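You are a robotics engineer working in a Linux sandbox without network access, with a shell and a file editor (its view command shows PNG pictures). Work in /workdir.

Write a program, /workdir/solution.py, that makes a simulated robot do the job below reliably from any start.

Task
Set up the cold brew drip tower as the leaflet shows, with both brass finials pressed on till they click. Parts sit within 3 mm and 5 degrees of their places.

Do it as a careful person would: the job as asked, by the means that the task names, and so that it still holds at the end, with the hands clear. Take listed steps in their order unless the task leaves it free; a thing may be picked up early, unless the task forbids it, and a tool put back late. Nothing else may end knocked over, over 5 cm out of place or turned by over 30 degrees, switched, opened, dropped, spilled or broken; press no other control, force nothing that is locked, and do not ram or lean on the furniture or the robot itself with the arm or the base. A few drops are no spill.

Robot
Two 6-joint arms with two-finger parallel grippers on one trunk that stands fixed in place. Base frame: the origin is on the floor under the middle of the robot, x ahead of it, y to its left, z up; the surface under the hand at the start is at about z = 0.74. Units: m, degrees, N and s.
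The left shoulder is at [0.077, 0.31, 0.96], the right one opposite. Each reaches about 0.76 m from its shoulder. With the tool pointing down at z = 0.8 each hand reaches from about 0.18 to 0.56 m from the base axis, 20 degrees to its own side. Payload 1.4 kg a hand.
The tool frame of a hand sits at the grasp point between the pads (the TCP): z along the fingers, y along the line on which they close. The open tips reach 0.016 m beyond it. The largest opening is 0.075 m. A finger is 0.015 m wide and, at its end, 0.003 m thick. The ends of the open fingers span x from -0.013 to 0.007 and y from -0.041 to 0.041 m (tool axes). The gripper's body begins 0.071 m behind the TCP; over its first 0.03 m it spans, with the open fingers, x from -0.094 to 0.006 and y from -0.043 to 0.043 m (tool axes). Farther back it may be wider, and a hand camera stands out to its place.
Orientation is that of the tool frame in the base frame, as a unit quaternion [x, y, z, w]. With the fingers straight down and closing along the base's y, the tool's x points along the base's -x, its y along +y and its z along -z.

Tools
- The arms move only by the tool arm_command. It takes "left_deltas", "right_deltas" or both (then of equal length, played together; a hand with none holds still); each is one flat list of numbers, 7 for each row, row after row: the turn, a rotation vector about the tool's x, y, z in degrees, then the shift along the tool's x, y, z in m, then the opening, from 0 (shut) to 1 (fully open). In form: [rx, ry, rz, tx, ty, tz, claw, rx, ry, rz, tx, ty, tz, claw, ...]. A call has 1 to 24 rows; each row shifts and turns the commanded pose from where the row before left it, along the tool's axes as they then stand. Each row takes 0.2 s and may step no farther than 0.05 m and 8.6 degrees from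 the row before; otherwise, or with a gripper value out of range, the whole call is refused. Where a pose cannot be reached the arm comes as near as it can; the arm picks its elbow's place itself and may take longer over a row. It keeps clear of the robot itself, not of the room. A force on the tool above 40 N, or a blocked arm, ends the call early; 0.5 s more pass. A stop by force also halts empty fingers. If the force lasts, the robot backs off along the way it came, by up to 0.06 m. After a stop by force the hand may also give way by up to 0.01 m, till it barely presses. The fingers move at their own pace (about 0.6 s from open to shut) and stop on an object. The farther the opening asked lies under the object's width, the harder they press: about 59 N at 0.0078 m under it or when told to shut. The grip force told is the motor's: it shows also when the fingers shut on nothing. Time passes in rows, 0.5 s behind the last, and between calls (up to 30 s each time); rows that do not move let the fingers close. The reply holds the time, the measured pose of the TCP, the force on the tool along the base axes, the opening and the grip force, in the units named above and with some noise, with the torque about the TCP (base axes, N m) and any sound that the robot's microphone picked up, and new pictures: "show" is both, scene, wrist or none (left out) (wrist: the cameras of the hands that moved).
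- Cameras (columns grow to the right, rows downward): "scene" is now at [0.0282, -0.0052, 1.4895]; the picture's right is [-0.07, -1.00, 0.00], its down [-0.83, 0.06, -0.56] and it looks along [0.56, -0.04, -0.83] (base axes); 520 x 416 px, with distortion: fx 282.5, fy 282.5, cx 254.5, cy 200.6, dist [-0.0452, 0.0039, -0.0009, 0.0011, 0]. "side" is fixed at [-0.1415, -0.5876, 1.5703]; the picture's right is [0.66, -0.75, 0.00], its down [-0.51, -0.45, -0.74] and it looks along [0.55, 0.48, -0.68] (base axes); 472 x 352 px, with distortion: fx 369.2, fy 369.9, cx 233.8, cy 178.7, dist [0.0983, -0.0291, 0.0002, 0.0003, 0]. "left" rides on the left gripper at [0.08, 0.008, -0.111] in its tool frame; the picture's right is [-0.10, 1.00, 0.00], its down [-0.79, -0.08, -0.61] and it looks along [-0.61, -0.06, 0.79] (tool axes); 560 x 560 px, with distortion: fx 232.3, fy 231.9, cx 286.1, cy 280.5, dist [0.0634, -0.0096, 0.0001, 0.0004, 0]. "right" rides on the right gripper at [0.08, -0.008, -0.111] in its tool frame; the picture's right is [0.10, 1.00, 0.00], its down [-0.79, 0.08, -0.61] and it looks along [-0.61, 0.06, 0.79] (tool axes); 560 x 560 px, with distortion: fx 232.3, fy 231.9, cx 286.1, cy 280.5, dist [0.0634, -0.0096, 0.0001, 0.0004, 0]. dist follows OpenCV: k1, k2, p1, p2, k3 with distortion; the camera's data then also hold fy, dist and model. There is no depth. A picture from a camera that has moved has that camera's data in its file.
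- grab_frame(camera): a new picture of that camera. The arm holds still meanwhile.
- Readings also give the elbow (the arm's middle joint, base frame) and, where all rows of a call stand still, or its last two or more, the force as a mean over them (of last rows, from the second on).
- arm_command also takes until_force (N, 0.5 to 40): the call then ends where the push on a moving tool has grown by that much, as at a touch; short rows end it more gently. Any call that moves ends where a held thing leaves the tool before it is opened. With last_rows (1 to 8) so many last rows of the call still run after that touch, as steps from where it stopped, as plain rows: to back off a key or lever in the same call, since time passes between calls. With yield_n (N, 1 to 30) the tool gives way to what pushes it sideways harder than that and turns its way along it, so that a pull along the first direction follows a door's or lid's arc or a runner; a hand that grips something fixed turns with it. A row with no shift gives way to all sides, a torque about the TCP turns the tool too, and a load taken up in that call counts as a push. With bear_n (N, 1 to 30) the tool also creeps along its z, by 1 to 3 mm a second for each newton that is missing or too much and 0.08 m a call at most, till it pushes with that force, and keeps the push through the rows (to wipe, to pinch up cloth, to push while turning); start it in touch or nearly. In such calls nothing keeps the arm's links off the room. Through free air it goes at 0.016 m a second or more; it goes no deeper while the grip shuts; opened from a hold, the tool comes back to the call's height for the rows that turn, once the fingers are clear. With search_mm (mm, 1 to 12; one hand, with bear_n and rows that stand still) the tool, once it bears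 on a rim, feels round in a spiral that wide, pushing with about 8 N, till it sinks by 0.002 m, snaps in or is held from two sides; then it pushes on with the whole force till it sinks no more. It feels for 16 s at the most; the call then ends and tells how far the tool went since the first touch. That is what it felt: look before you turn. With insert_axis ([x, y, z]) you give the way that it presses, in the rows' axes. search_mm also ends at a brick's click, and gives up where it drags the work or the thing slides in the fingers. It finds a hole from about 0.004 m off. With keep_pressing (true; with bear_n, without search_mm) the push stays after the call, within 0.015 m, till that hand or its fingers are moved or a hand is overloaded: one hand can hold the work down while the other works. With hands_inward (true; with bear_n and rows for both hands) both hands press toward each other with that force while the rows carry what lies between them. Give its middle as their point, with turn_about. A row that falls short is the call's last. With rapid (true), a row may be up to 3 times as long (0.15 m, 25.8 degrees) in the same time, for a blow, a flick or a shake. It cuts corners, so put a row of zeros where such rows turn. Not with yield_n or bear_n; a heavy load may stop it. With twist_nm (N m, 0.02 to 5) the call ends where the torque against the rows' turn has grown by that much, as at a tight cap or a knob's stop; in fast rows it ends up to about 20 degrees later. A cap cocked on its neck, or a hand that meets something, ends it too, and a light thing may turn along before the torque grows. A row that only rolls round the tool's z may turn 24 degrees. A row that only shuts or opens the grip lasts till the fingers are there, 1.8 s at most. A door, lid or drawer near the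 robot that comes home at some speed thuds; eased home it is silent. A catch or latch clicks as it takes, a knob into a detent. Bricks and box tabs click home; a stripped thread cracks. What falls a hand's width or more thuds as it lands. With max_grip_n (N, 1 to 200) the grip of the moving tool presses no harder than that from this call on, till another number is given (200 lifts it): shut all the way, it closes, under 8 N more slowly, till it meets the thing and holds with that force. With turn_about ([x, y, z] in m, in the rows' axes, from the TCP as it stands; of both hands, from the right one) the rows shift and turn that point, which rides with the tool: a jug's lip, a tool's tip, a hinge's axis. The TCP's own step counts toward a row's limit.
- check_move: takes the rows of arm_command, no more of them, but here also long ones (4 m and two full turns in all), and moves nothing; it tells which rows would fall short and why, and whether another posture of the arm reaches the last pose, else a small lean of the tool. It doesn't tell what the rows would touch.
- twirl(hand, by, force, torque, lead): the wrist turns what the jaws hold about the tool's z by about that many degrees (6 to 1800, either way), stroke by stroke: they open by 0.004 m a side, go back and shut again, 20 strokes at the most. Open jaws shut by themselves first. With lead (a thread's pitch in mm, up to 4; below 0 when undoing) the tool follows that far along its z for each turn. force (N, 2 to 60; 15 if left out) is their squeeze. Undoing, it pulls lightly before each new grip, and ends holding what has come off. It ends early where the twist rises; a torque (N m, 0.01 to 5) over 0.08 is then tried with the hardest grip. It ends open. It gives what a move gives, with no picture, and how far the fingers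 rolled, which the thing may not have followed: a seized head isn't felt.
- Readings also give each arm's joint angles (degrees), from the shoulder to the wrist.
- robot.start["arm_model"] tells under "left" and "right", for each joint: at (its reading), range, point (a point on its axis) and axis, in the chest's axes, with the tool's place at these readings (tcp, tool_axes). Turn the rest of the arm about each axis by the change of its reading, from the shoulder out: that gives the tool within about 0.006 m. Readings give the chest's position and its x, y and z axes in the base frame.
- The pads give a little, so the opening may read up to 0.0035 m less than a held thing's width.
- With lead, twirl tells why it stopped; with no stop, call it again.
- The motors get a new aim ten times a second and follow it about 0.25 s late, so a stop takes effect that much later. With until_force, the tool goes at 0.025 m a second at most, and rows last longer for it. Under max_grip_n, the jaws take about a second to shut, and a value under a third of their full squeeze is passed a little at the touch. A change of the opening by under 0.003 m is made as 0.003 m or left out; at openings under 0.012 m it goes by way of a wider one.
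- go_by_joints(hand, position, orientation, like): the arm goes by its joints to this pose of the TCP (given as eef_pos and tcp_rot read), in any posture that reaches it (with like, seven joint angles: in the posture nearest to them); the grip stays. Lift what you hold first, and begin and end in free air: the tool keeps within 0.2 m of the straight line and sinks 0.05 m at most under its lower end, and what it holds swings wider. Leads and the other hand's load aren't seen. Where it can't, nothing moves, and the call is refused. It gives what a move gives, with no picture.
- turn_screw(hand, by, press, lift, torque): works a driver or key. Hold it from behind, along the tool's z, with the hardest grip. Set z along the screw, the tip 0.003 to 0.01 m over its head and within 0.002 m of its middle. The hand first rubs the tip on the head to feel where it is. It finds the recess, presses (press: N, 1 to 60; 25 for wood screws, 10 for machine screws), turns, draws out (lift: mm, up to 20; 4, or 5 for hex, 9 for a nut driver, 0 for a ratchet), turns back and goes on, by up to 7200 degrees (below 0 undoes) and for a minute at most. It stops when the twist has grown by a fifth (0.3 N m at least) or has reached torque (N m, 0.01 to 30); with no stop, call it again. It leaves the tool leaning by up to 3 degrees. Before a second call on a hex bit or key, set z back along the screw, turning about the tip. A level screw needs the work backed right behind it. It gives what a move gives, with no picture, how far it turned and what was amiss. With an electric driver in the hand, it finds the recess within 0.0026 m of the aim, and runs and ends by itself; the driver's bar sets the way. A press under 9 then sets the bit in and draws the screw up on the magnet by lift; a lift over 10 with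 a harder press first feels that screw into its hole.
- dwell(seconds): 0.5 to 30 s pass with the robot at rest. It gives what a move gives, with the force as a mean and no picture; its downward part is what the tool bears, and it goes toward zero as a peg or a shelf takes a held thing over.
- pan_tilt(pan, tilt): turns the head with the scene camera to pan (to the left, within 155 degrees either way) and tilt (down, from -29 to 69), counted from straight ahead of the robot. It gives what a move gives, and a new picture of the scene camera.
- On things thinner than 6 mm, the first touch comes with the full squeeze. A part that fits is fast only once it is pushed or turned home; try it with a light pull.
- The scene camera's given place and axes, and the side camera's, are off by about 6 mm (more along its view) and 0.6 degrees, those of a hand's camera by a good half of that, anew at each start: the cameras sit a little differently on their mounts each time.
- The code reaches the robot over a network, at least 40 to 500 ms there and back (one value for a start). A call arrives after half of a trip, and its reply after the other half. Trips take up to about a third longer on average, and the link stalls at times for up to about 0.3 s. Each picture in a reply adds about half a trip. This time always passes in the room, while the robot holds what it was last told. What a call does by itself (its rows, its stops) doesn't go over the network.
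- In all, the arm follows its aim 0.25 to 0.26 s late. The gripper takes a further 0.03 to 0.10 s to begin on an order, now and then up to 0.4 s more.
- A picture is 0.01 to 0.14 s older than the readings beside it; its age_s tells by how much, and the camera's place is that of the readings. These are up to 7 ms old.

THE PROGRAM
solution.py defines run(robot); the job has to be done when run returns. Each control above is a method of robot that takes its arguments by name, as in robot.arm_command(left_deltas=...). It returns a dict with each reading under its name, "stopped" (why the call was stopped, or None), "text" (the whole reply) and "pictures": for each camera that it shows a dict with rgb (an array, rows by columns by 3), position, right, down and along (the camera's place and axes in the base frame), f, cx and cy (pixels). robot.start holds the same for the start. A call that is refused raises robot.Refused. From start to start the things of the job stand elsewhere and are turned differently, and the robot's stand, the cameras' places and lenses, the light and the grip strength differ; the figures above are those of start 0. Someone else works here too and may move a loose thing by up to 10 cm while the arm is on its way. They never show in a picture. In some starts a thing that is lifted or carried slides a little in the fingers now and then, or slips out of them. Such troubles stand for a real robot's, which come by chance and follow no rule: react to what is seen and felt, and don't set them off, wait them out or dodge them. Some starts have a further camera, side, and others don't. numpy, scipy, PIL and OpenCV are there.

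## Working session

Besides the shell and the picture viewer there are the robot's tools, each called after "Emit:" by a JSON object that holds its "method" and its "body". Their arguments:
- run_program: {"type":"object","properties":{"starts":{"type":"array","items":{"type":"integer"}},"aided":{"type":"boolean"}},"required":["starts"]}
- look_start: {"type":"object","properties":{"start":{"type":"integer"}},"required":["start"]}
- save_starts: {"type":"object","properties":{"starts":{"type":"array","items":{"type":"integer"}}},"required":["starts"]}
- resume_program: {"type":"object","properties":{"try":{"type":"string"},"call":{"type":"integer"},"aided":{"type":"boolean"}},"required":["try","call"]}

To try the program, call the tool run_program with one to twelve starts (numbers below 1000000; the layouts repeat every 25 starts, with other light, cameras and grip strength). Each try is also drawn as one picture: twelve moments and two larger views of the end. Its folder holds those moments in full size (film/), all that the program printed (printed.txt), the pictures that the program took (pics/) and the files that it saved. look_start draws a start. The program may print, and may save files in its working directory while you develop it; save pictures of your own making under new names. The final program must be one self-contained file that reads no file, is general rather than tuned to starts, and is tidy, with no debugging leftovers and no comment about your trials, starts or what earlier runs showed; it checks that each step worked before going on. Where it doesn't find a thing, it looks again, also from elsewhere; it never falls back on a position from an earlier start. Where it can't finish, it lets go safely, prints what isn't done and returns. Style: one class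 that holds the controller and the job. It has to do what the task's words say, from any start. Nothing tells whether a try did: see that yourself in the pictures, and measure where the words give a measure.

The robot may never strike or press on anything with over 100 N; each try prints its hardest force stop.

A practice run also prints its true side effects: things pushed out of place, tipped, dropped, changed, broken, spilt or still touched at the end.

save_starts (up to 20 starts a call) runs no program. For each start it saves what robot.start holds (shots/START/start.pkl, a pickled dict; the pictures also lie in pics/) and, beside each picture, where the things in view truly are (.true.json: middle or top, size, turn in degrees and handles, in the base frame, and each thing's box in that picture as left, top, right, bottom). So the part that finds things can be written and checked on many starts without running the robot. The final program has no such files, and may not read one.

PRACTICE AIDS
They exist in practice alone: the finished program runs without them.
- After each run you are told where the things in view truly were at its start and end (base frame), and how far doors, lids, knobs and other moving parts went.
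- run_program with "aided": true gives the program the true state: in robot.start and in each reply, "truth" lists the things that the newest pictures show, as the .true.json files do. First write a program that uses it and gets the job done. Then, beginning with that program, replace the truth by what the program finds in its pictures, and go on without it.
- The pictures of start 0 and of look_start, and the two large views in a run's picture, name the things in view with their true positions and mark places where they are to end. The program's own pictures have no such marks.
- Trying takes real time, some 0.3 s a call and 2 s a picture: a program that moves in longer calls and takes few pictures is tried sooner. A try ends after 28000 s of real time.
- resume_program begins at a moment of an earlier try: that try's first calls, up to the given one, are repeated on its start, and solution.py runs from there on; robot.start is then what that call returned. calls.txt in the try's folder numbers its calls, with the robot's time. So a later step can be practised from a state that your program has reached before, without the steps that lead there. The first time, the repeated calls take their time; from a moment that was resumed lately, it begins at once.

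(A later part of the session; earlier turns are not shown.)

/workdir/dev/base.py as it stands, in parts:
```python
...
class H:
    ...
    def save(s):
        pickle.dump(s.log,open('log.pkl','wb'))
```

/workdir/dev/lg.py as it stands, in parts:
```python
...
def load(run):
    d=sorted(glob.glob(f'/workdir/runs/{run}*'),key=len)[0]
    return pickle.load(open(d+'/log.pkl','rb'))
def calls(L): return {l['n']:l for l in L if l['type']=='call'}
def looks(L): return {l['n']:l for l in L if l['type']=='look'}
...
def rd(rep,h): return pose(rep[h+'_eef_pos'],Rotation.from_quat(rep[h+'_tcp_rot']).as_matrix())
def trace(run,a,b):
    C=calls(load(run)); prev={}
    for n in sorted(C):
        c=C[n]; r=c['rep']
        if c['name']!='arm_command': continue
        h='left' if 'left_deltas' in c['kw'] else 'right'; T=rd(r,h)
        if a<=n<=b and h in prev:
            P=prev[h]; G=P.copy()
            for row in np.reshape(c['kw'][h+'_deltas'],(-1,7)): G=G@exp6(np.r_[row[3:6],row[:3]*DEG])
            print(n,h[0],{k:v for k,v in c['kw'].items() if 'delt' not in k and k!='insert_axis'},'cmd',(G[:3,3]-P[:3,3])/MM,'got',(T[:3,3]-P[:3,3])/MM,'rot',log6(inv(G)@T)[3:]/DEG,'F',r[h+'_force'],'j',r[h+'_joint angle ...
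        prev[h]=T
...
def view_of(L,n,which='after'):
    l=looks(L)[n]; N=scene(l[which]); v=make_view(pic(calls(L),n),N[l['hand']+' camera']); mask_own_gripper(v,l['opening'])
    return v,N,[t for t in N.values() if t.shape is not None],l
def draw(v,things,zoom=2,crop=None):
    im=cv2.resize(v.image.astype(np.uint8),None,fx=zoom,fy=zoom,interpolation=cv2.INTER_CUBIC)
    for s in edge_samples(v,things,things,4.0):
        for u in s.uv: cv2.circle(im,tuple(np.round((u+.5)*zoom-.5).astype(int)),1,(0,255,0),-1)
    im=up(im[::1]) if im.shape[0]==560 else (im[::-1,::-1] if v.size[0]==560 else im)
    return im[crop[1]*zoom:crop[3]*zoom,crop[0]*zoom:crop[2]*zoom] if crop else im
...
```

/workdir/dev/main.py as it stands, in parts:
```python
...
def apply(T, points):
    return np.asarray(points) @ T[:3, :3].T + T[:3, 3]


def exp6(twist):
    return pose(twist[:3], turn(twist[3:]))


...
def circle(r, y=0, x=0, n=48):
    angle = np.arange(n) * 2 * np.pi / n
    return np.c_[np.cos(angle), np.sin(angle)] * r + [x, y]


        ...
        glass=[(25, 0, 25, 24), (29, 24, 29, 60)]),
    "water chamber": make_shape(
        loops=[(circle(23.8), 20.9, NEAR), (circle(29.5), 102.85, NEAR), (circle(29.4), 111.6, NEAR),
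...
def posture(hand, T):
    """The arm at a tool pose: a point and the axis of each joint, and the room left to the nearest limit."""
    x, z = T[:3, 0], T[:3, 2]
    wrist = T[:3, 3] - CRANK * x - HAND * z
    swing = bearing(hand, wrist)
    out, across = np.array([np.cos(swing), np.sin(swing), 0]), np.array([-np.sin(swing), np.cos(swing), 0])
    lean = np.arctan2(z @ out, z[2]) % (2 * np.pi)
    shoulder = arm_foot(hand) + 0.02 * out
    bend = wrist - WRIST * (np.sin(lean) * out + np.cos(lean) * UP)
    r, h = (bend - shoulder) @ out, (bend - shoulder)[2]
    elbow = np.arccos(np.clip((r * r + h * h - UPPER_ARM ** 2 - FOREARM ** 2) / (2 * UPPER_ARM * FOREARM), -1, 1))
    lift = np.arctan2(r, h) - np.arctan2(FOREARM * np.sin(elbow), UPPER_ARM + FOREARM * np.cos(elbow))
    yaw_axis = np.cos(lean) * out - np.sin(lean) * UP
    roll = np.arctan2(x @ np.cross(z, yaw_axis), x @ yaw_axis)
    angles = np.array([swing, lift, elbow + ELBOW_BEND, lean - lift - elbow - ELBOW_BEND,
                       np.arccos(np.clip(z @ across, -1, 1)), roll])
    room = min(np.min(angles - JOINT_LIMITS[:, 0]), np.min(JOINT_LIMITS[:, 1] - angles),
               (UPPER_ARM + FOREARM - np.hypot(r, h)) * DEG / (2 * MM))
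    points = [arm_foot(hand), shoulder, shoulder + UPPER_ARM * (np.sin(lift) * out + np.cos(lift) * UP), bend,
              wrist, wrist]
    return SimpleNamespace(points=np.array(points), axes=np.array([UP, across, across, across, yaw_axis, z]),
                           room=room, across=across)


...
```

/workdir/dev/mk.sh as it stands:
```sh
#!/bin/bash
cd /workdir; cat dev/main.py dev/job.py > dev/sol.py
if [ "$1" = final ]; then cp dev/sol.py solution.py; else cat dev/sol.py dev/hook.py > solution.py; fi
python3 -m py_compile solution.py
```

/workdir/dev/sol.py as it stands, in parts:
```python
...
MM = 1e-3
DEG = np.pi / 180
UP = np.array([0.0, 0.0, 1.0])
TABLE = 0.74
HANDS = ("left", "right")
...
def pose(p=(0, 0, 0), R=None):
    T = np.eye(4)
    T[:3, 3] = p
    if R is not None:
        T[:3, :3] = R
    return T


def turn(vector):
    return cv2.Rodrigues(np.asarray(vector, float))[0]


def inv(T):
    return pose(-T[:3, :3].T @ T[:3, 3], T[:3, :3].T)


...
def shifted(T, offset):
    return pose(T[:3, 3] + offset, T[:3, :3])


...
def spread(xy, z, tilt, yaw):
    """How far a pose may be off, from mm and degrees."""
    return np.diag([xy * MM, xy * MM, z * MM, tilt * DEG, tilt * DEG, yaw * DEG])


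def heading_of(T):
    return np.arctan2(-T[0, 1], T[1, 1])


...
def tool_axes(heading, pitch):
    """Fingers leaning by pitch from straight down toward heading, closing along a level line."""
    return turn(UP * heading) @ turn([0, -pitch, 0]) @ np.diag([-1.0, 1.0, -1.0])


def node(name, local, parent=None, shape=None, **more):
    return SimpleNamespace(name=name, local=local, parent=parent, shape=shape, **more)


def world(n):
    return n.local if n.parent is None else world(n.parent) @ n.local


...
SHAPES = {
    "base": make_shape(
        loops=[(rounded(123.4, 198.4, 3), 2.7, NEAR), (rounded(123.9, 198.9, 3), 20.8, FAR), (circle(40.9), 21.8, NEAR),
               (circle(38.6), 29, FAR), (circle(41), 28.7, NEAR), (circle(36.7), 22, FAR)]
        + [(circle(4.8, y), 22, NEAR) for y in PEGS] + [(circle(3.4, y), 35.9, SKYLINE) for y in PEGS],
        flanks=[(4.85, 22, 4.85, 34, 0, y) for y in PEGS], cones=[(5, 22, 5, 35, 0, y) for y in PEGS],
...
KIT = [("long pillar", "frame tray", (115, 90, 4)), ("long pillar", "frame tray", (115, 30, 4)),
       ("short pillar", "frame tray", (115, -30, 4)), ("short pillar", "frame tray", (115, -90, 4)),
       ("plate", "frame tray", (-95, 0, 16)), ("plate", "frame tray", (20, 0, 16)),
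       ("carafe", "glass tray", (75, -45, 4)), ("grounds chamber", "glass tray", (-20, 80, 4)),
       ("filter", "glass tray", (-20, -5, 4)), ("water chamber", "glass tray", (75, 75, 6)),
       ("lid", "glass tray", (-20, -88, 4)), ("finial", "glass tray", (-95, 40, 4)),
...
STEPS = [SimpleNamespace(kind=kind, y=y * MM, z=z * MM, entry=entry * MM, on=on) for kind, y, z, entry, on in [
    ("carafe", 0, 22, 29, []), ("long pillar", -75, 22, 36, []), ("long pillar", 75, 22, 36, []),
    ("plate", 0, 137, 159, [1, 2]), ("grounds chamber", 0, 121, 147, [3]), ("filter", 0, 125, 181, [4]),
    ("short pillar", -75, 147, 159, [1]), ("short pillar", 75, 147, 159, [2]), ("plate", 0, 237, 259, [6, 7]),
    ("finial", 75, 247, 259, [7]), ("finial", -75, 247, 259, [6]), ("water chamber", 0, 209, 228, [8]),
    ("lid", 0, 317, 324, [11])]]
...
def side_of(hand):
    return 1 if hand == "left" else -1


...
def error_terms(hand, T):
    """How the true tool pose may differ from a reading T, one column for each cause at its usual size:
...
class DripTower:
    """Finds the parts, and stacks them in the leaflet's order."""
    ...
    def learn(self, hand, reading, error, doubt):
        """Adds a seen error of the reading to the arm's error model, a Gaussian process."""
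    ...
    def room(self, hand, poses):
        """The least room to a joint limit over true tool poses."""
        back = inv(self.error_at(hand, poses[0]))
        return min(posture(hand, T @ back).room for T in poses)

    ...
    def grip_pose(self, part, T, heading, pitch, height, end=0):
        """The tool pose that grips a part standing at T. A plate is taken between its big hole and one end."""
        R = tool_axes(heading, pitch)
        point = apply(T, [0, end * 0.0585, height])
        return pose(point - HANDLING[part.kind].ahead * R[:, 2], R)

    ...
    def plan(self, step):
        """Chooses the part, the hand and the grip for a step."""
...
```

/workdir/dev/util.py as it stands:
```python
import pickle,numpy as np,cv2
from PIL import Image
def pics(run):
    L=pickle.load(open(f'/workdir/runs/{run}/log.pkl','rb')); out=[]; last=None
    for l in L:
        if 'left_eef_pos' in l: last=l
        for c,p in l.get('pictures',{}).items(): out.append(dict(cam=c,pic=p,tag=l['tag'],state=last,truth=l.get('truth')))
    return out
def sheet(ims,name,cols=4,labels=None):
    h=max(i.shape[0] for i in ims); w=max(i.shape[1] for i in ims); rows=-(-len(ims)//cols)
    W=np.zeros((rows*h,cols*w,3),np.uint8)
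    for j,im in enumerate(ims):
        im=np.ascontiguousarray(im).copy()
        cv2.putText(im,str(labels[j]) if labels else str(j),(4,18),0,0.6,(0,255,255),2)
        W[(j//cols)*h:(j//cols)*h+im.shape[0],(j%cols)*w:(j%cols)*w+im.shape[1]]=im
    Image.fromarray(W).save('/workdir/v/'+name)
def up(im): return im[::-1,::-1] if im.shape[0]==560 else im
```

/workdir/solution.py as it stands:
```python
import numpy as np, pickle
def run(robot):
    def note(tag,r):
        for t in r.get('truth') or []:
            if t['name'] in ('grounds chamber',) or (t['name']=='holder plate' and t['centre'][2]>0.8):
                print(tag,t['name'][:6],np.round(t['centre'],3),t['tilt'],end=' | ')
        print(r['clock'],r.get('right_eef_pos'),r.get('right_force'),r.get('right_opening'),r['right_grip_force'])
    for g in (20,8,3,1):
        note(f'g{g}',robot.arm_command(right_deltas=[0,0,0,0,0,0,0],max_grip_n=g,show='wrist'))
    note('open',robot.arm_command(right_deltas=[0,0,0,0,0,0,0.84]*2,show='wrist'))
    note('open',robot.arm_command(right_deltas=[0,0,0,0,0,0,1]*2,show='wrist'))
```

View /workdir/v/a.png

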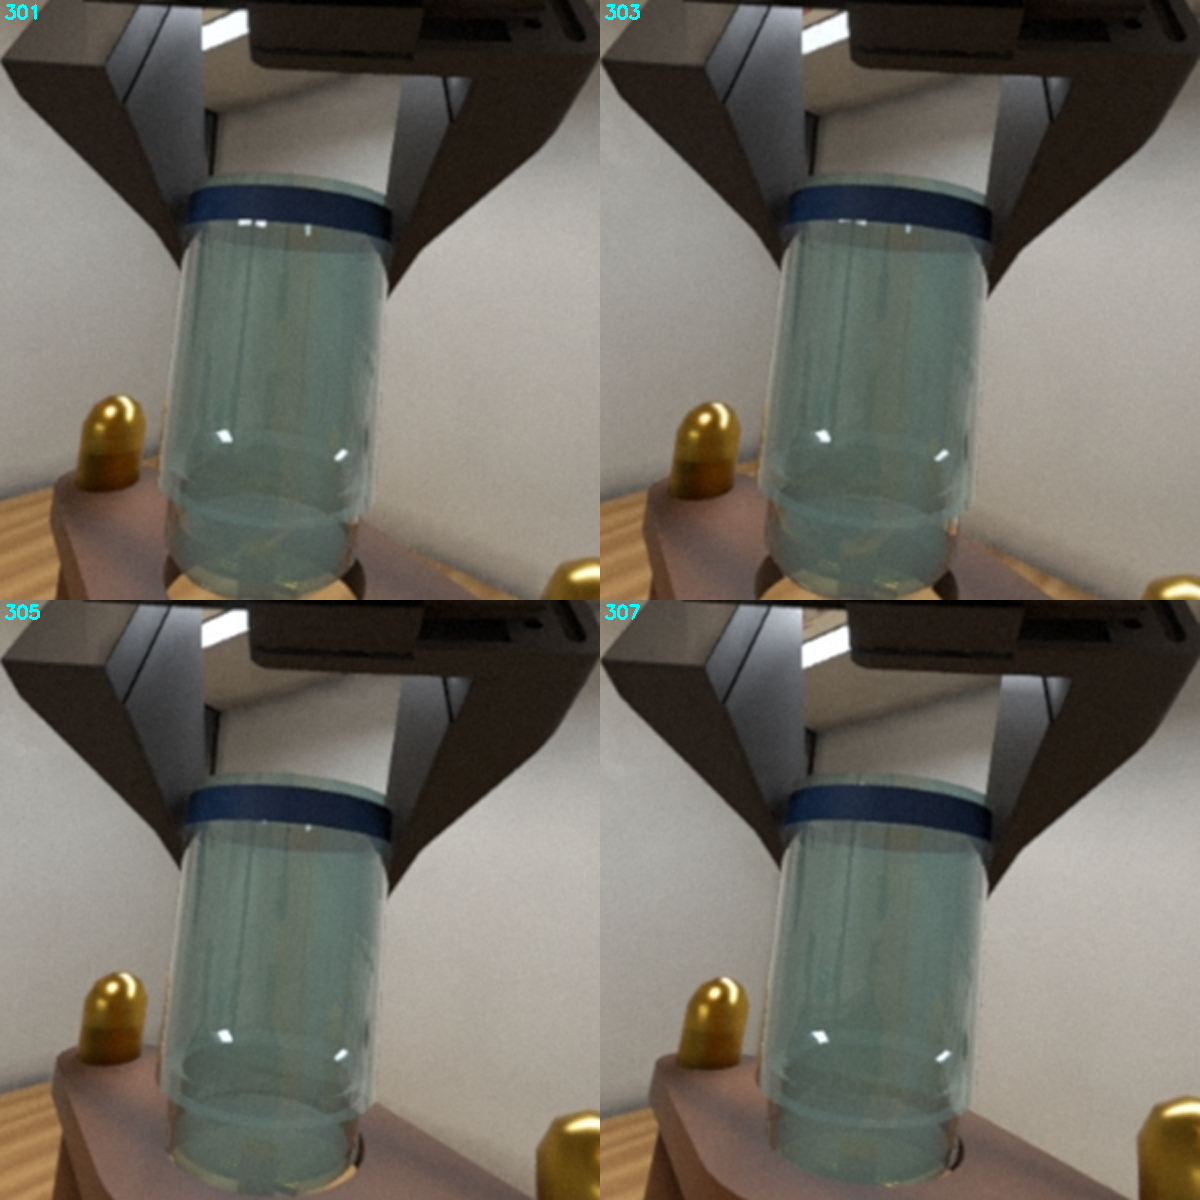

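```bash
cd /workdir; grep -v '^ *$' runs/012_start1/printed.txt | sed -E 's/ cpu [0-9.]+$//; s/ stop None//; s/\[\]//; s/water chamber/wc/' | cut -c1-200 | tail -7; python3 -c "
import sys; sys.path.insert(0,'dev')
from lg import *
L=load('012_start1'); K=looks(L); ns=sorted(K)[-3:]; print(ns)
for n in ns: print([ (t['centre'],t['tilt'],t['yaw'],t['foot_top_z']) for t in K[n]['truth'] if 'plate' in t['name']])
trace('012_start1',ns[0]-1,ns[-1])
sheet([draw(*view_of(L,n)[::2],2,(30,160,530,460)) for n in ns[1:]],'a.png',1)
"
```

```text
PLAN #192 t330.0 plate 4 left pitch 45 h 6 end 1 az -5->9 cost 10.0
 #194 look l scene 0.76 dhand -1.4 0.5 -2.5 plate 4 m 0.89/446
 #196 look l scene 0.76 dhand -0.2 -0.3 -0.3 plate 4 m 0.91/434
  #198 t342.2 left {} F [-3.2, 0.1, 2.6] open 66.9 grip 57.4 
 #200 look l scene 0.67 dhand 0.2 1.1 -0.8 plate 4 m 0.92/389 slid -3.8 -0.8 1.9 -0.8 -7.8 -0.1
TROUBLE no clear way for the left hand
cpu 39 calls 202
[194, 196, 200]
[([0.342, 0.196, 0.761], 0, -95.0, [0.756, 0.766]), ([0.477, -0.085, 0.882], 0, -81.0, [0.877, 0.887])]
[([0.342, 0.196, 0.761], 0, -95.0, [0.756, 0.766]), ([0.477, -0.085, 0.882], 0, -81.0, [0.877, 0.887])]
[([0.343, 0.195, 0.782], 6, -95.0, [0.771, 0.793]), ([0.477, -0.085, 0.882], 0, -81.0, [0.877, 0.887])]
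193 l {} cmd [-101.4  250.3 -193.2] got [-102.5  252.  -190.8] rot [-0.2  0.4  0.3] F [-0.4, 0.5, 2.2] j [10.7, 5.1, 0.0, 161.9, -29.3, 94.3, 4.8]
195 l {} cmd [  3.1  -2.2 -15.6] got [  3.   -2.3 -15.3] rot [ 0.1 -0.2  0. ] F [0.2, 0.7, 1.9] j [11.2, 11.9, 0.0, 163.2, -38.9, 94.5, 4.9]
197 l {} cmd [  0.3   0.1 -15.6] got [  0.    0.1 -16.2] rot [ 0.1 -0.  -0. ] F [0.2, 0.5, 2.7] j [11.2, 18.6, 0.0, 163.3, -45.5, 94.5, 5.0]
198 l {} cmd [0. 0. 0.] got [ 4.3 -1.3  2.2] rot [ 0.3 -0.9 -0.4] F [-3.2, 0.1, 2.6] j [11.0, 18.6, 0.0, 163.0, -46.2, 94.2, 5.2]
199 l {} cmd [ 0.6 -0.  25.9] got [-3.4  0.4 21.9] rot [-0.1  1.5  0.4] F [-0.2, 1.2, -2.7] j [11.2, 8.7, 0.0, 161.9, -33.7, 94.4, 4.9]
```

View /workdir/v/a.png

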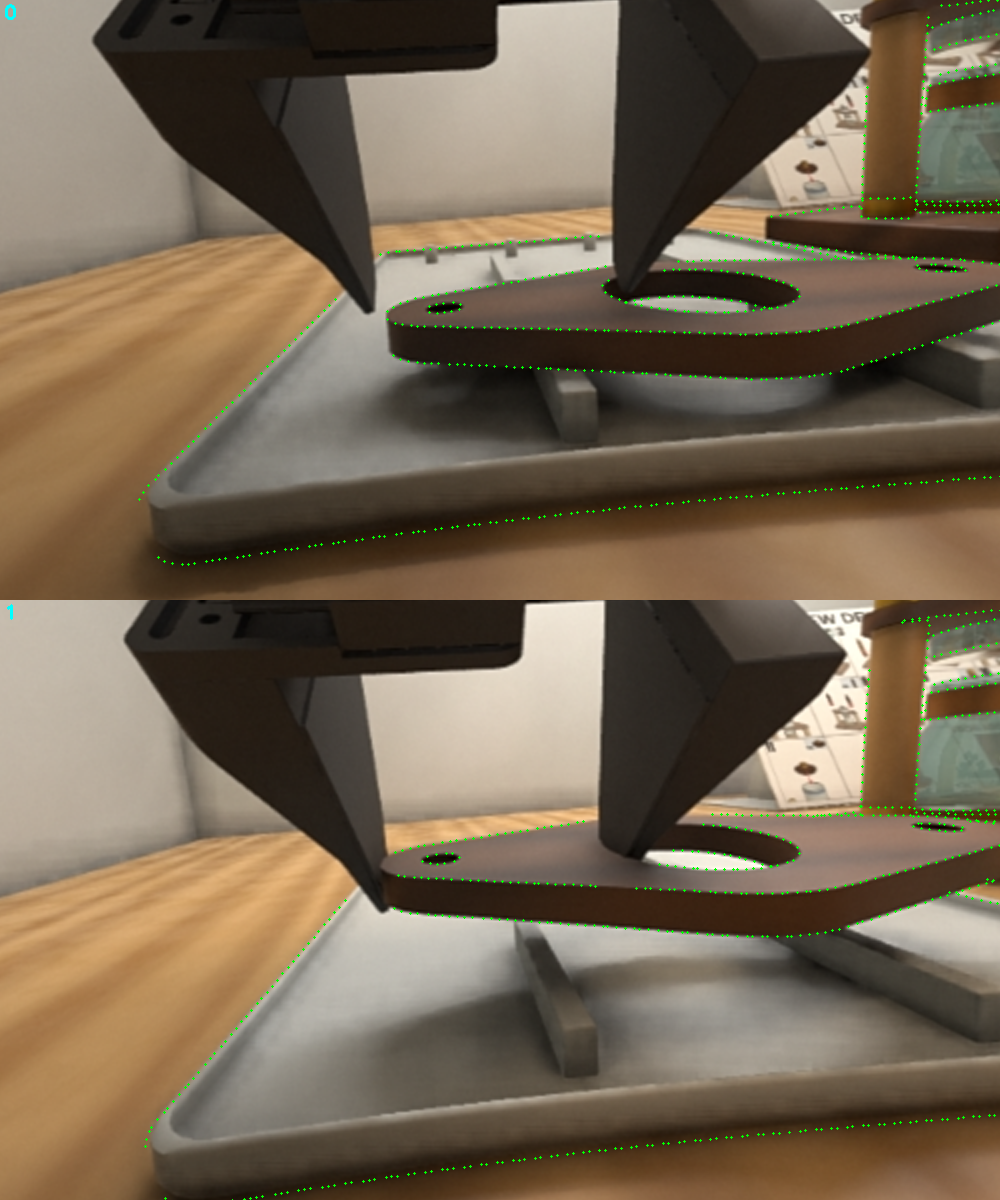

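```bash
cd /workdir; cat > dev/grasps.py <<'E'
import sys; sys.path.insert(0,'/workdir/dev')
from lg import *
kind=sys.argv[1]
for run in [r.split('/')[-1] for a in sys.argv[2:] for r in sorted(glob.glob(f'/workdir/runs/{a}*'))]:
    L=load(run); C=calls(L); done=set()
    for n,l in looks(L).items():
        p=l['part']
        if p and kind in p and l['after'][p][0]==l['hand'] and p not in done:
            done.add(p); h=l['hand']; H=l['after'][h][1]; pitch=np.arccos(-H[2,2])/DEG
            a,b=rd(C[n-3]['rep'],h),rd(C[n-2]['rep'],h); fw=H[:3,2]*[1,1,0]; fw/=np.linalg.norm(fw)
            out=[]
            for w in ('before','after'):
                P=l[w][p][1]; T=inv(P); tip=apply(T,[0,0,0.005]); out.append(f'{w} grip pt {tip/MM} pitch {np.arccos(-T[2,2])/DEG:.1f}')
            d=b[:3,3]-a[:3,3]
            print(run,p,h,f'close fw {d@fw/MM:.1f} up {d[2]/MM:.1f}',*out,'open',round(l['opening']/MM,1))
E
python3 dev/grasps.py plate 012 009 008
```

```text
012_start0 plate 5 left close fw 0.2 up -0.8 before grip pt [ 0.4 58.3  4.7] pitch 29.7 after grip pt [-0.7 58.5  4.9] pitch 29.3 open 66.4
012_start1 plate 5 left close fw -0.5 up -0.4 before grip pt [ 0.  58.6  6.2] pitch 30.3 after grip pt [-0.7 58.5  5.6] pitch 29.7 open 66.1
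012_start1 plate 4 left close fw 4.4 up 2.2 before grip pt [ 4.1 57.6  7.3] pitch 46.0 after grip pt [-0.5 58.4  6. ] pitch 38.2 open 66.5
012_start2 plate 5 left close fw -0.0 up 0.0 before grip pt [-0.3 59.2  5.5] pitch 30.1 after grip pt [-0.9 58.5  5.4] pitch 30.0 open 66.3
012_start2 plate 4 left close fw 0.8 up -0.1 before grip pt [ 1.1 58.1  5.7] pitch 35.4 after grip pt [-0.8 58.4  5.7] pitch 34.7 open 66.6
012_start22 plate 5 left close fw -0.2 up -0.6 before grip pt [ 0.1 58.2  5.5] pitch 30.2 after grip pt [-0.6 58.5  5.4] pitch 30.0 open 66.5
012_start22 plate 4 left close fw -0.2 up -0.1 before grip pt [ 0.1 58.8  5.2] pitch 30.1 after grip pt [-1.5 58.7  5.6] pitch 29.9 open 66.1
012_start3 plate 5 left close fw 0.1 up 0.2 before grip pt [ 0.5 58.2  5.2] pitch 30.0 after grip pt [-0.2 58.4  4.9] pitch 29.9 open 66.3Traceback (most recent call last):
  File "/workdir/dev/grasps.py", line 5, in <module>
    L=load(run); C=calls(L); done=set()
  File "/workdir/dev/lg.py", line 9, in load
    return pickle.load(open(d+'/log.pkl','rb'))
                       ~~~~^^^^^^^^^^^^^^^^^^^
FileNotFoundError: [Errno 2] No such file or directory: '/workdir/runs/009_start22/log.pkl'
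```

```bash
cd /workdir; cat dev/t_plan.py | head -50; python3 - <<'E'
import json
for s in range(25):
    T=json.load(open(f'/workdir/shots/{s}/pics/000_scene.true.json'))['things']; d={t['name']:t for t in T}
    print(s,*[f"{n[:12]} {d[n]['centre'][0]:.3f} {d[n]['centre'][1]:6.3f} {d[n]['yaw']+90:4.0f} |" if n in d else n+' ?' for n in ('drip tower base','tower frame tray','tower glass tray')])
E
```

```text
import sys; sys.path.insert(0,'/workdir/dev')
from sol import *
import pickle,json,time
KINDS = {'drip tower base':'base','tower glass tray':'glass tray','tower frame tray':'frame tray'}
def make(i):
    st=pickle.load(open(f'/workdir/shots/{i}/start.pkl','rb')); J=DripTower(SimpleNamespace(start=st))
    for t in json.load(open(f'/workdir/shots/{i}/pics/000_scene.true.json'))['things']:
        if t['name'] in KINDS:
            n=KINDS[t['name']]; J.things[n]=node(n,pose(t['centre'][:2]+[TABLE],turn(UP*(t['yaw']+90)*DEG)),None,SHAPES[n])
    for k,(kind,tray,place) in enumerate(KIT):
        p=node(f'{kind} {k}',pose(np.array(place)*MM),J.things[tray],SHAPES[kind],kind=kind,seat=None); J.things[p.name]=p; J.parts.append(p)
    return J
for i in map(int,sys.argv[1:]):
    J=make(i); s=''; t0=time.time()
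    for kind,y,z in STEPS:
        seat=world(J.things['base'])@pose([0,y*MM,z*MM])
        try: p=J.plan(kind,seat)
        except RuntimeError as e: s+=f' [{kind} NONE]'; continue
        g=J.grip_pose(p.part,world(p.part),p.taking,p.pitch,p.height,p.end); g2=J.grip_pose(p.part,seat,p.putting,p.pitch,p.height,p.end)
        _,sp=J.route(p.hand,shifted(g,UP*(0.05 if 'water' in kind else 0.025)),shifted(g2,UP*(HANDLING[kind].depth+0.02)),HANDLING[kind].width,p.part,inv(g)@world(p.part))
        s+=f' {kind[:2]}{p.hand[0].upper()}{p.pitch/DEG:.0f}/{p.taking/DEG:.0f}/{p.putting/DEG:.0f}:{p.cost:.0f}'+(f'!!{sp*1000:.0f}' if sp<0 else '')
        p.part.parent=J.things['base']; p.part.local=pose([0,y*MM,z*MM]); p.part.seat=(y,z)
    print(i,s,'%.0fs'%(time.time()-t0),flush=True)
0 drip tower b 0.432 -0.017    0 | tower frame  0.444  0.236   -2 | tower glass  0.442 -0.296   -4 |
1 drip tower b 0.477 -0.085    9 | tower frame  0.437  0.187   -5 | tower glass  0.470 -0.342    0 |
2 drip tower b 0.523  0.030    2 | tower frame  0.507  0.278    0 | tower glass  0.500 -0.240    0 |
3 drip tower b 0.468 -0.078    1 | tower frame  0.435  0.183    1 | tower glass  0.467 -0.341    7 |
4 drip tower b 0.505  0.074    0 | tower frame  0.487  0.336    1 | tower glass  0.517 -0.183    1 |
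5 drip tower b 0.449 -0.017   -1 | tower frame  0.456  0.239    1 | tower glass  0.450 -0.290    0 |
6 drip tower b 0.501  0.061   -1 | tower frame  0.500  0.330    2 | tower glass  0.497 -0.195   -1 |
7 drip tower b 0.496 -0.020    1 | tower frame  0.493  0.237    0 | tower glass  0.504 -0.290    4 |
8 drip tower b 0.479  0.072  -10 | tower frame  0.487  0.336   -2 | tower glass  0.500 -0.190    0 |
9 drip tower b 0.424 -0.125   -1 | tower frame  0.450  0.138   -6 | tower glass  0.467 -0.383    2 |
10 drip tower b 0.443 -0.031    3 | tower frame  0.449  0.230    4 | tower glass  0.441 -0.292   -1 |
11 drip tower b 0.427 -0.078    2 | tower frame  0.406  0.188    1 | tower glass  0.407 -0.344   -2 |
12 drip tower b 0.487 -0.025   -1 | tower frame  0.500  0.230    0 | tower glass  0.521 -0.293   -4 |
13 drip tower b 0.529  0.015    5 | tower frame  0.497  0.284   -7 | tower glass  0.500 -0.240    0 |
14 drip tower b 0.500 -0.030    0 | tower frame  0.492  0.235   -4 | tower glass  0.504 -0.284   -4 |
15 drip tower b 0.483 -0.134   10 | tower frame  0.495  0.128   -1 | tower glass  0.511 -0.394    1 |
16 drip tower b 0.408 -0.123    3 | tower frame  0.399  0.132    1 | tower glass  0.401 -0.385    3 |
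17 drip tower b 0.491 -0.085   -7 | tower frame  0.492  0.177   -1 | tower glass  0.514 -0.344    1 |
18 drip tower b 0.467 -0.131   -5 | tower frame  0.446  0.132    1 | tower glass  0.445 -0.394    3 |
19 drip tower b 0.485 -0.025   -6 | tower frame  0.500  0.230    0 | tower glass  0.501 -0.285    2 |
20 drip tower b 0.460 -0.077    7 | tower frame  0.453  0.180    2 | tower glass  0.450 -0.340    0 |
21 drip tower b 0.494 -0.036   -1 | tower frame  0.494  0.234   -1 | tower glass  0.501 -0.290    3 |
22 drip tower b 0.473 -0.018   -2 | tower frame  0.450  0.230    0 | tower glass  0.469 -0.290    0 |
23 drip tower b 0.445 -0.029    2 | tower frame  0.438  0.230   -2 | tower glass  0.450 -0.290    0 |
24 drip tower b 0.455 -0.119   -1 | tower frame  0.450  0.130    0 | tower glass  0.465 -0.386   -4 |
```

```bash
cd /workdir; cat > dev/t_plan.py <<'E'
import sys; sys.path.insert(0,'/workdir/dev')
from sol import *
import pickle,json,time
KINDS = {'drip tower base':'base','tower glass tray':'glass tray','tower frame tray':'frame tray'}
def make(i,seed=None):
    st=pickle.load(open(f'/workdir/shots/{i}/start.pkl','rb'))
    keep=DripTower.find_mount; DripTower.find_mount=lambda *a:0
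    J=DripTower(SimpleNamespace(start=st)); DripTower.find_mount=keep
    if seed is not None:
        rng=np.random.default_rng(seed)
        for h in HANDS:
            w=rng.normal(size=error_terms(h,np.eye(4)@pose([.4,0,.9],tool_axes(0,.3))).shape[1]); w[:6]=rng.uniform(-1,1,6)*1.2; w[6:]*=0.3
            J.arms[h].lessons=[]
            for p in (0.2,0.8):
                for y in (0,0.25):
                    T=pose([0.45,y*side_of(h),0.9],tool_axes(0,p)); J.learn(h,T,error_terms(h,T)@w,spread(1,1,.2,.2)**2)
    for t in json.load(open(f'/workdir/shots/{i}/pics/000_scene.true.json'))['things']:
        if t['name'] in KINDS:
            n=KINDS[t['name']]; J.things[n]=node(n,pose(t['centre'][:2]+[TABLE],turn(UP*(t['yaw']+90)*DEG)),None,SHAPES[n],kind=n,home=None)
    for k,(kind,tray,place) in enumerate(KIT):
        p=node(f'{kind} {k}',pose(np.array(place)*MM),J.things[tray],SHAPES[kind],kind=kind,home=None); J.things[p.name]=p; J.parts.append(p)
    return J
if __name__=='__main__':
  for a in sys.argv[1:]:
    i,_,seed=a.partition(':'); J=make(int(i),int(seed) if seed else None); s=''; t0=time.time()
    for step in STEPS:
        try: p=J.plan(step); part=p.part; s+=f' {step.kind[:2]}{p.hand[0].upper()}{p.pitch/DEG:.0f}:{p.cost:.0f}'
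        except Exception as e: s+=f' [{step.kind} NONE]'; part=[q for q in J.parts if q.kind==step.kind and all(q is not r for r in J.placed)][0]
        part.parent=J.things['base']; part.local=pose([0,step.y,step.z]); J.placed.append(part)
    print(a,s,'%.0fs'%(time.time()-t0),flush=True)
E
dev/mk.sh; cat > /tmp/t.py <<'E'
import sys; sys.path.insert(0,'/workdir/dev')
from t_plan import *
for i in range(25):
    J=make(i); B=world(J.things['base']); s=''
    for hand in HANDS:
        for end in (1,-1):
            def rng(part,T,rise):
                ok=[p for p in range(0,60,2) if J.room(hand,[g:=J.grip_pose(part,T,heading_of(T),p*DEG,0.0055,end),shifted(g,rise*UP)])>1.5*DEG]
                return f'{ok[0]:2d}-{ok[-1]:2d}' if ok else ' --- '
            s+=f' | {hand[0]}{end:+d} top {rng(J.parts[4],B@pose([0,0,.237]),0.032)} near {rng(J.parts[4],world(J.parts[4]),0.04)} far {rng(J.parts[5],world(J.parts[5]),0.04)}'
    print(f'{i:2d}',s)
E
python3 /tmp/t.py
```

```text
 0  | l+1 top 18-58 near  0-56 far  0-58 | l-1 top 40-58 near  0-58 far  0-58 | r+1 top 32-58 near  ---  far  ---  | r-1 top 16-58 near 28-58 far 50-58
 1  | l+1 top 38-58 near  0-56 far  0-58 | l-1 top  ---  near  0-58 far  0-58 | r+1 top 24-58 near  ---  far  ---  | r-1 top 18-58 near  8-58 far 32-58
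 2  | l+1 top 28-58 near  0-58 far  0-58 | l-1 top 46-58 near  0-58 far  0-58 | r+1 top 54-58 near  ---  far  ---  | r-1 top 36-58 near 56-58 far  --- 
 3  | l+1 top 34-58 near  0-56 far  0-58 | l-1 top  ---  near  0-58 far  0-58 | r+1 top 26-58 near 56-58 far  ---  | r-1 top 16-58 near  4-58 far 30-58
 4  | l+1 top 22-58 near  0-58 far  0-58 | l-1 top 34-58 near  0-58 far  0-58 | r+1 top  ---  near  ---  far  ---  | r-1 top 40-58 near  ---  far  --- 
 5  | l+1 top 22-58 near  0-58 far  0-58 | l-1 top 42-58 near  0-58 far  0-58 | r+1 top 36-58 near  ---  far  ---  | r-1 top 18-58 near 28-58 far 52-58
 6  | l+1 top 22-58 near  0-58 far  0-58 | l-1 top 36-58 near  0-58 far  0-58 | r+1 top  ---  near  ---  far  ---  | r-1 top 36-58 near  ---  far  --- 
 7  | l+1 top 30-58 near  0-58 far  0-58 | l-1 top 50-58 near  0-58 far  0-58 | r+1 top 42-58 near  ---  far  ---  | r-1 top 24-58 near 36-58 far 58-58
 8  | l+1 top 18-58 near  0-58 far  0-58 | l-1 top 26-58 near  0-58 far  0-58 | r+1 top  ---  near  ---  far  ---  | r-1 top 36-58 near  ---  far  --- 
 9  | l+1 top 36-58 near  0-58 far  0-58 | l-1 top  ---  near  0-58 far  0-58 | r+1 top 16-58 near 52-58 far  ---  | r-1 top  8-58 near  0-58 far 20-58
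10  | l+1 top 22-58 near  0-56 far  0-58 | l-1 top 46-58 near  0-58 far  0-58 | r+1 top 30-58 near  ---  far  ---  | r-1 top 16-58 near 22-58 far 46-58
11  | l+1 top 26-58 near  0-46 far  0-58 | l-1 top 56-58 near  0-58 far  0-58 | r+1 top 20-58 near 58-58 far  ---  | r-1 top 10-58 near  0-58 far 26-58
12  | l+1 top 28-58 near  0-58 far  0-58 | l-1 top 48-58 near  0-58 far  0-58 | r+1 top 40-58 near  ---  far  ---  | r-1 top 22-58 near 34-58 far 58-58
13  | l+1 top 32-58 near  0-58 far  0-58 | l-1 top 52-58 near  0-58 far  0-58 | r+1 top 50-58 near  ---  far  ---  | r-1 top 34-58 near  ---  far  --- 
14  | l+1 top 32-58 near  0-58 far  0-58 | l-1 top 52-58 near  0-58 far  0-58 | r+1 top 40-58 near  ---  far  ---  | r-1 top 24-58 near 42-58 far  --- 
15  | l+1 top 52-58 near  0-58 far  0-58 | l-1 top  ---  near  0-58 far  8-58 | r+1 top 20-58 near 42-58 far  ---  | r-1 top 16-58 near  4-58 far 30-58
16  | l+1 top 34-58 near  0-58 far  0-58 | l-1 top  ---  near  0-58 far  0-58 | r+1 top 14-58 near 22-58 far 44-58 | r-1 top  8-58 near  0-58 far 10-58
17  | l+1 top 38-58 near  0-58 far  0-58 | l-1 top 58-58 near  0-58 far  2-58 | r+1 top 34-58 near  ---  far  ---  | r-1 top 18-58 near 16-58 far 40-58
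18  | l+1 top 42-58 near  0-58 far  0-58 | l-1 top  ---  near  0-58 far  0-58 | r+1 top 22-58 near 30-58 far 52-58 | r-1 top 12-58 near  0-58 far 20-58
19  | l+1 top 28-58 near  0-58 far  0-58 | l-1 top 44-58 near  0-58 far  0-58 | r+1 top 42-58 near  ---  far  ---  | r-1 top 22-58 near 34-58 far 58-58
20  | l+1 top 34-58 near  0-58 far  0-58 | l-1 top  ---  near  0-58 far  0-58 | r+1 top 24-58 near 54-58 far  ---  | r-1 top 16-58 near  8-58 far 32-58
21  | l+1 top 32-58 near  0-58 far  0-58 | l-1 top 52-58 near  0-58 far  0-58 | r+1 top 40-58 near  ---  far  ---  | r-1 top 22-58 near 36-58 far 58-58
22  | l+1 top 26-58 near  0-56 far  0-58 | l-1 top 44-58 near  0-58 far  0-58 | r+1 top 40-58 near  ---  far  ---  | r-1 top 20-58 near 24-58 far 48-58
23  | l+1 top 22-58 near  0-54 far  0-58 | l-1 top 46-58 near  0-58 far  0-58 | r+1 top 30-58 near  ---  far  ---  | r-1 top 16-58 near 24-58 far 46-58
24  | l+1 top 40-58 near  0-58 far  0-58 | l-1 top  ---  near  0-58 far  0-58 | r+1 top 20-58 near 32-58 far 54-58 | r-1 top 12-58 near  0-58 far 20-58
```

```bash
cd /workdir; sed -i 's/                           room=room, across=across)/                           angles=angles, room=room, across=across)/' dev/main.py; dev/mk.sh; cat > /tmp/t.py <<'E'
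import sys; sys.path.insert(0,'/workdir/dev')
from lg import *
import matplotlib; matplotlib.use('Agg'); import matplotlib.pyplot as plt
fig,ax=plt.subplots(6,1,figsize=(16,12),sharex=True)
L=load('012_start2'); C=calls(L); h='right'; G=rd(L[0]['rep'],h); E=[]; Q=[]; ns=[]
for n in sorted(C):
    c=C[n]
    if c['name']!='arm_command' or h+'_deltas' not in c['kw']: continue
    q=[posture(h,G).angles]
    for row in np.reshape(c['kw'][h+'_deltas'],(-1,7)):
        G=G@exp6(np.r_[row[3:6],row[:3]*DEG]); q.append(posture(h,G).angles)
    d=np.diff(q,axis=0); last=[]
    for j in range(6):
        s=0
        for x in d[::-1,j]:
            if s*x<0 and abs(x)>0.01*DEG: break
            s+=x
        last.append(s)
    E.append(posture(h,rd(c['rep'],h)).angles-q[-1]); Q.append(last); ns.append(n)
E=np.array(E)/DEG; Q=np.array(Q)/DEG
for j in range(6):
    ax[j].scatter(range(len(ns)),E[:,j],c=np.clip(Q[:,j],-1,1),cmap='coolwarm',edgecolors='k'); ax[j].plot(E[:,j],lw=.5); ax[j].set_ylabel(f'J{j+1}'); ax[j].grid()
ax[5].set_xticks(range(0,len(ns),4)); ax[5].set_xticklabels(ns[::4])
plt.tight_layout(); plt.savefig('/workdir/v/a.png',dpi=80)
E
python3 /tmp/t.py 2>&1 | tail -3
```

```text
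    import matplotlib; matplotlib.use('Agg'); import matplotlib.pyplot as plt
    ^^^^^^^^^^^^^^^^^
ModuleNotFoundError: No module named 'matplotlib'
```

```bash
cd /workdir; cat >> dev/util.py <<'E'
def plot(series,name='a.png',W=1400,H=150,xt=None):
    out=[]
    for label,y,c in series:
        im=np.full((H,W,3),255,np.uint8); y=np.asarray(y,float); lo,hi=np.percentile(y,[2,98]); m=(hi-lo)*.25+1e-9; lo-=m; hi+=m
        P=np.c_[40+np.arange(len(y))*(W-60)/len(y),(hi-y)/(hi-lo)*H].round().astype(np.int32)
        z=int(hi/(hi-lo)*H); cv2.line(im,(0,z),(W,z),(180,180,180)); cv2.polylines(im,[P],False,(200,200,200))
        for p,k in zip(P,c): cv2.circle(im,tuple(map(int,p)),4,(int(130+125*k),int(130-130*abs(k)),int(130-125*k)),-1)
        cv2.putText(im,f'{label} {lo:.2f}..{hi:.2f}',(4,14),0,.5,(0,0,0)); im[-1]=0; out.append(im)
    Image.fromarray(np.vstack(out)).save('/workdir/v/'+name)
E
sed -i '/matplotlib/d; /^fig,ax/d; /ax\[/d; /^plt/d; /^for j in range(6):$/d' /tmp/t.py; cat >> /tmp/t.py <<'E'
from util import plot
plot([(f'J{j+1}',E[:,j],np.clip(Q[:,j],-1,1)) for j in range(6)])
E
python3 /tmp/t.py 2>&1 | tail -3
```

```text
(no output)
```

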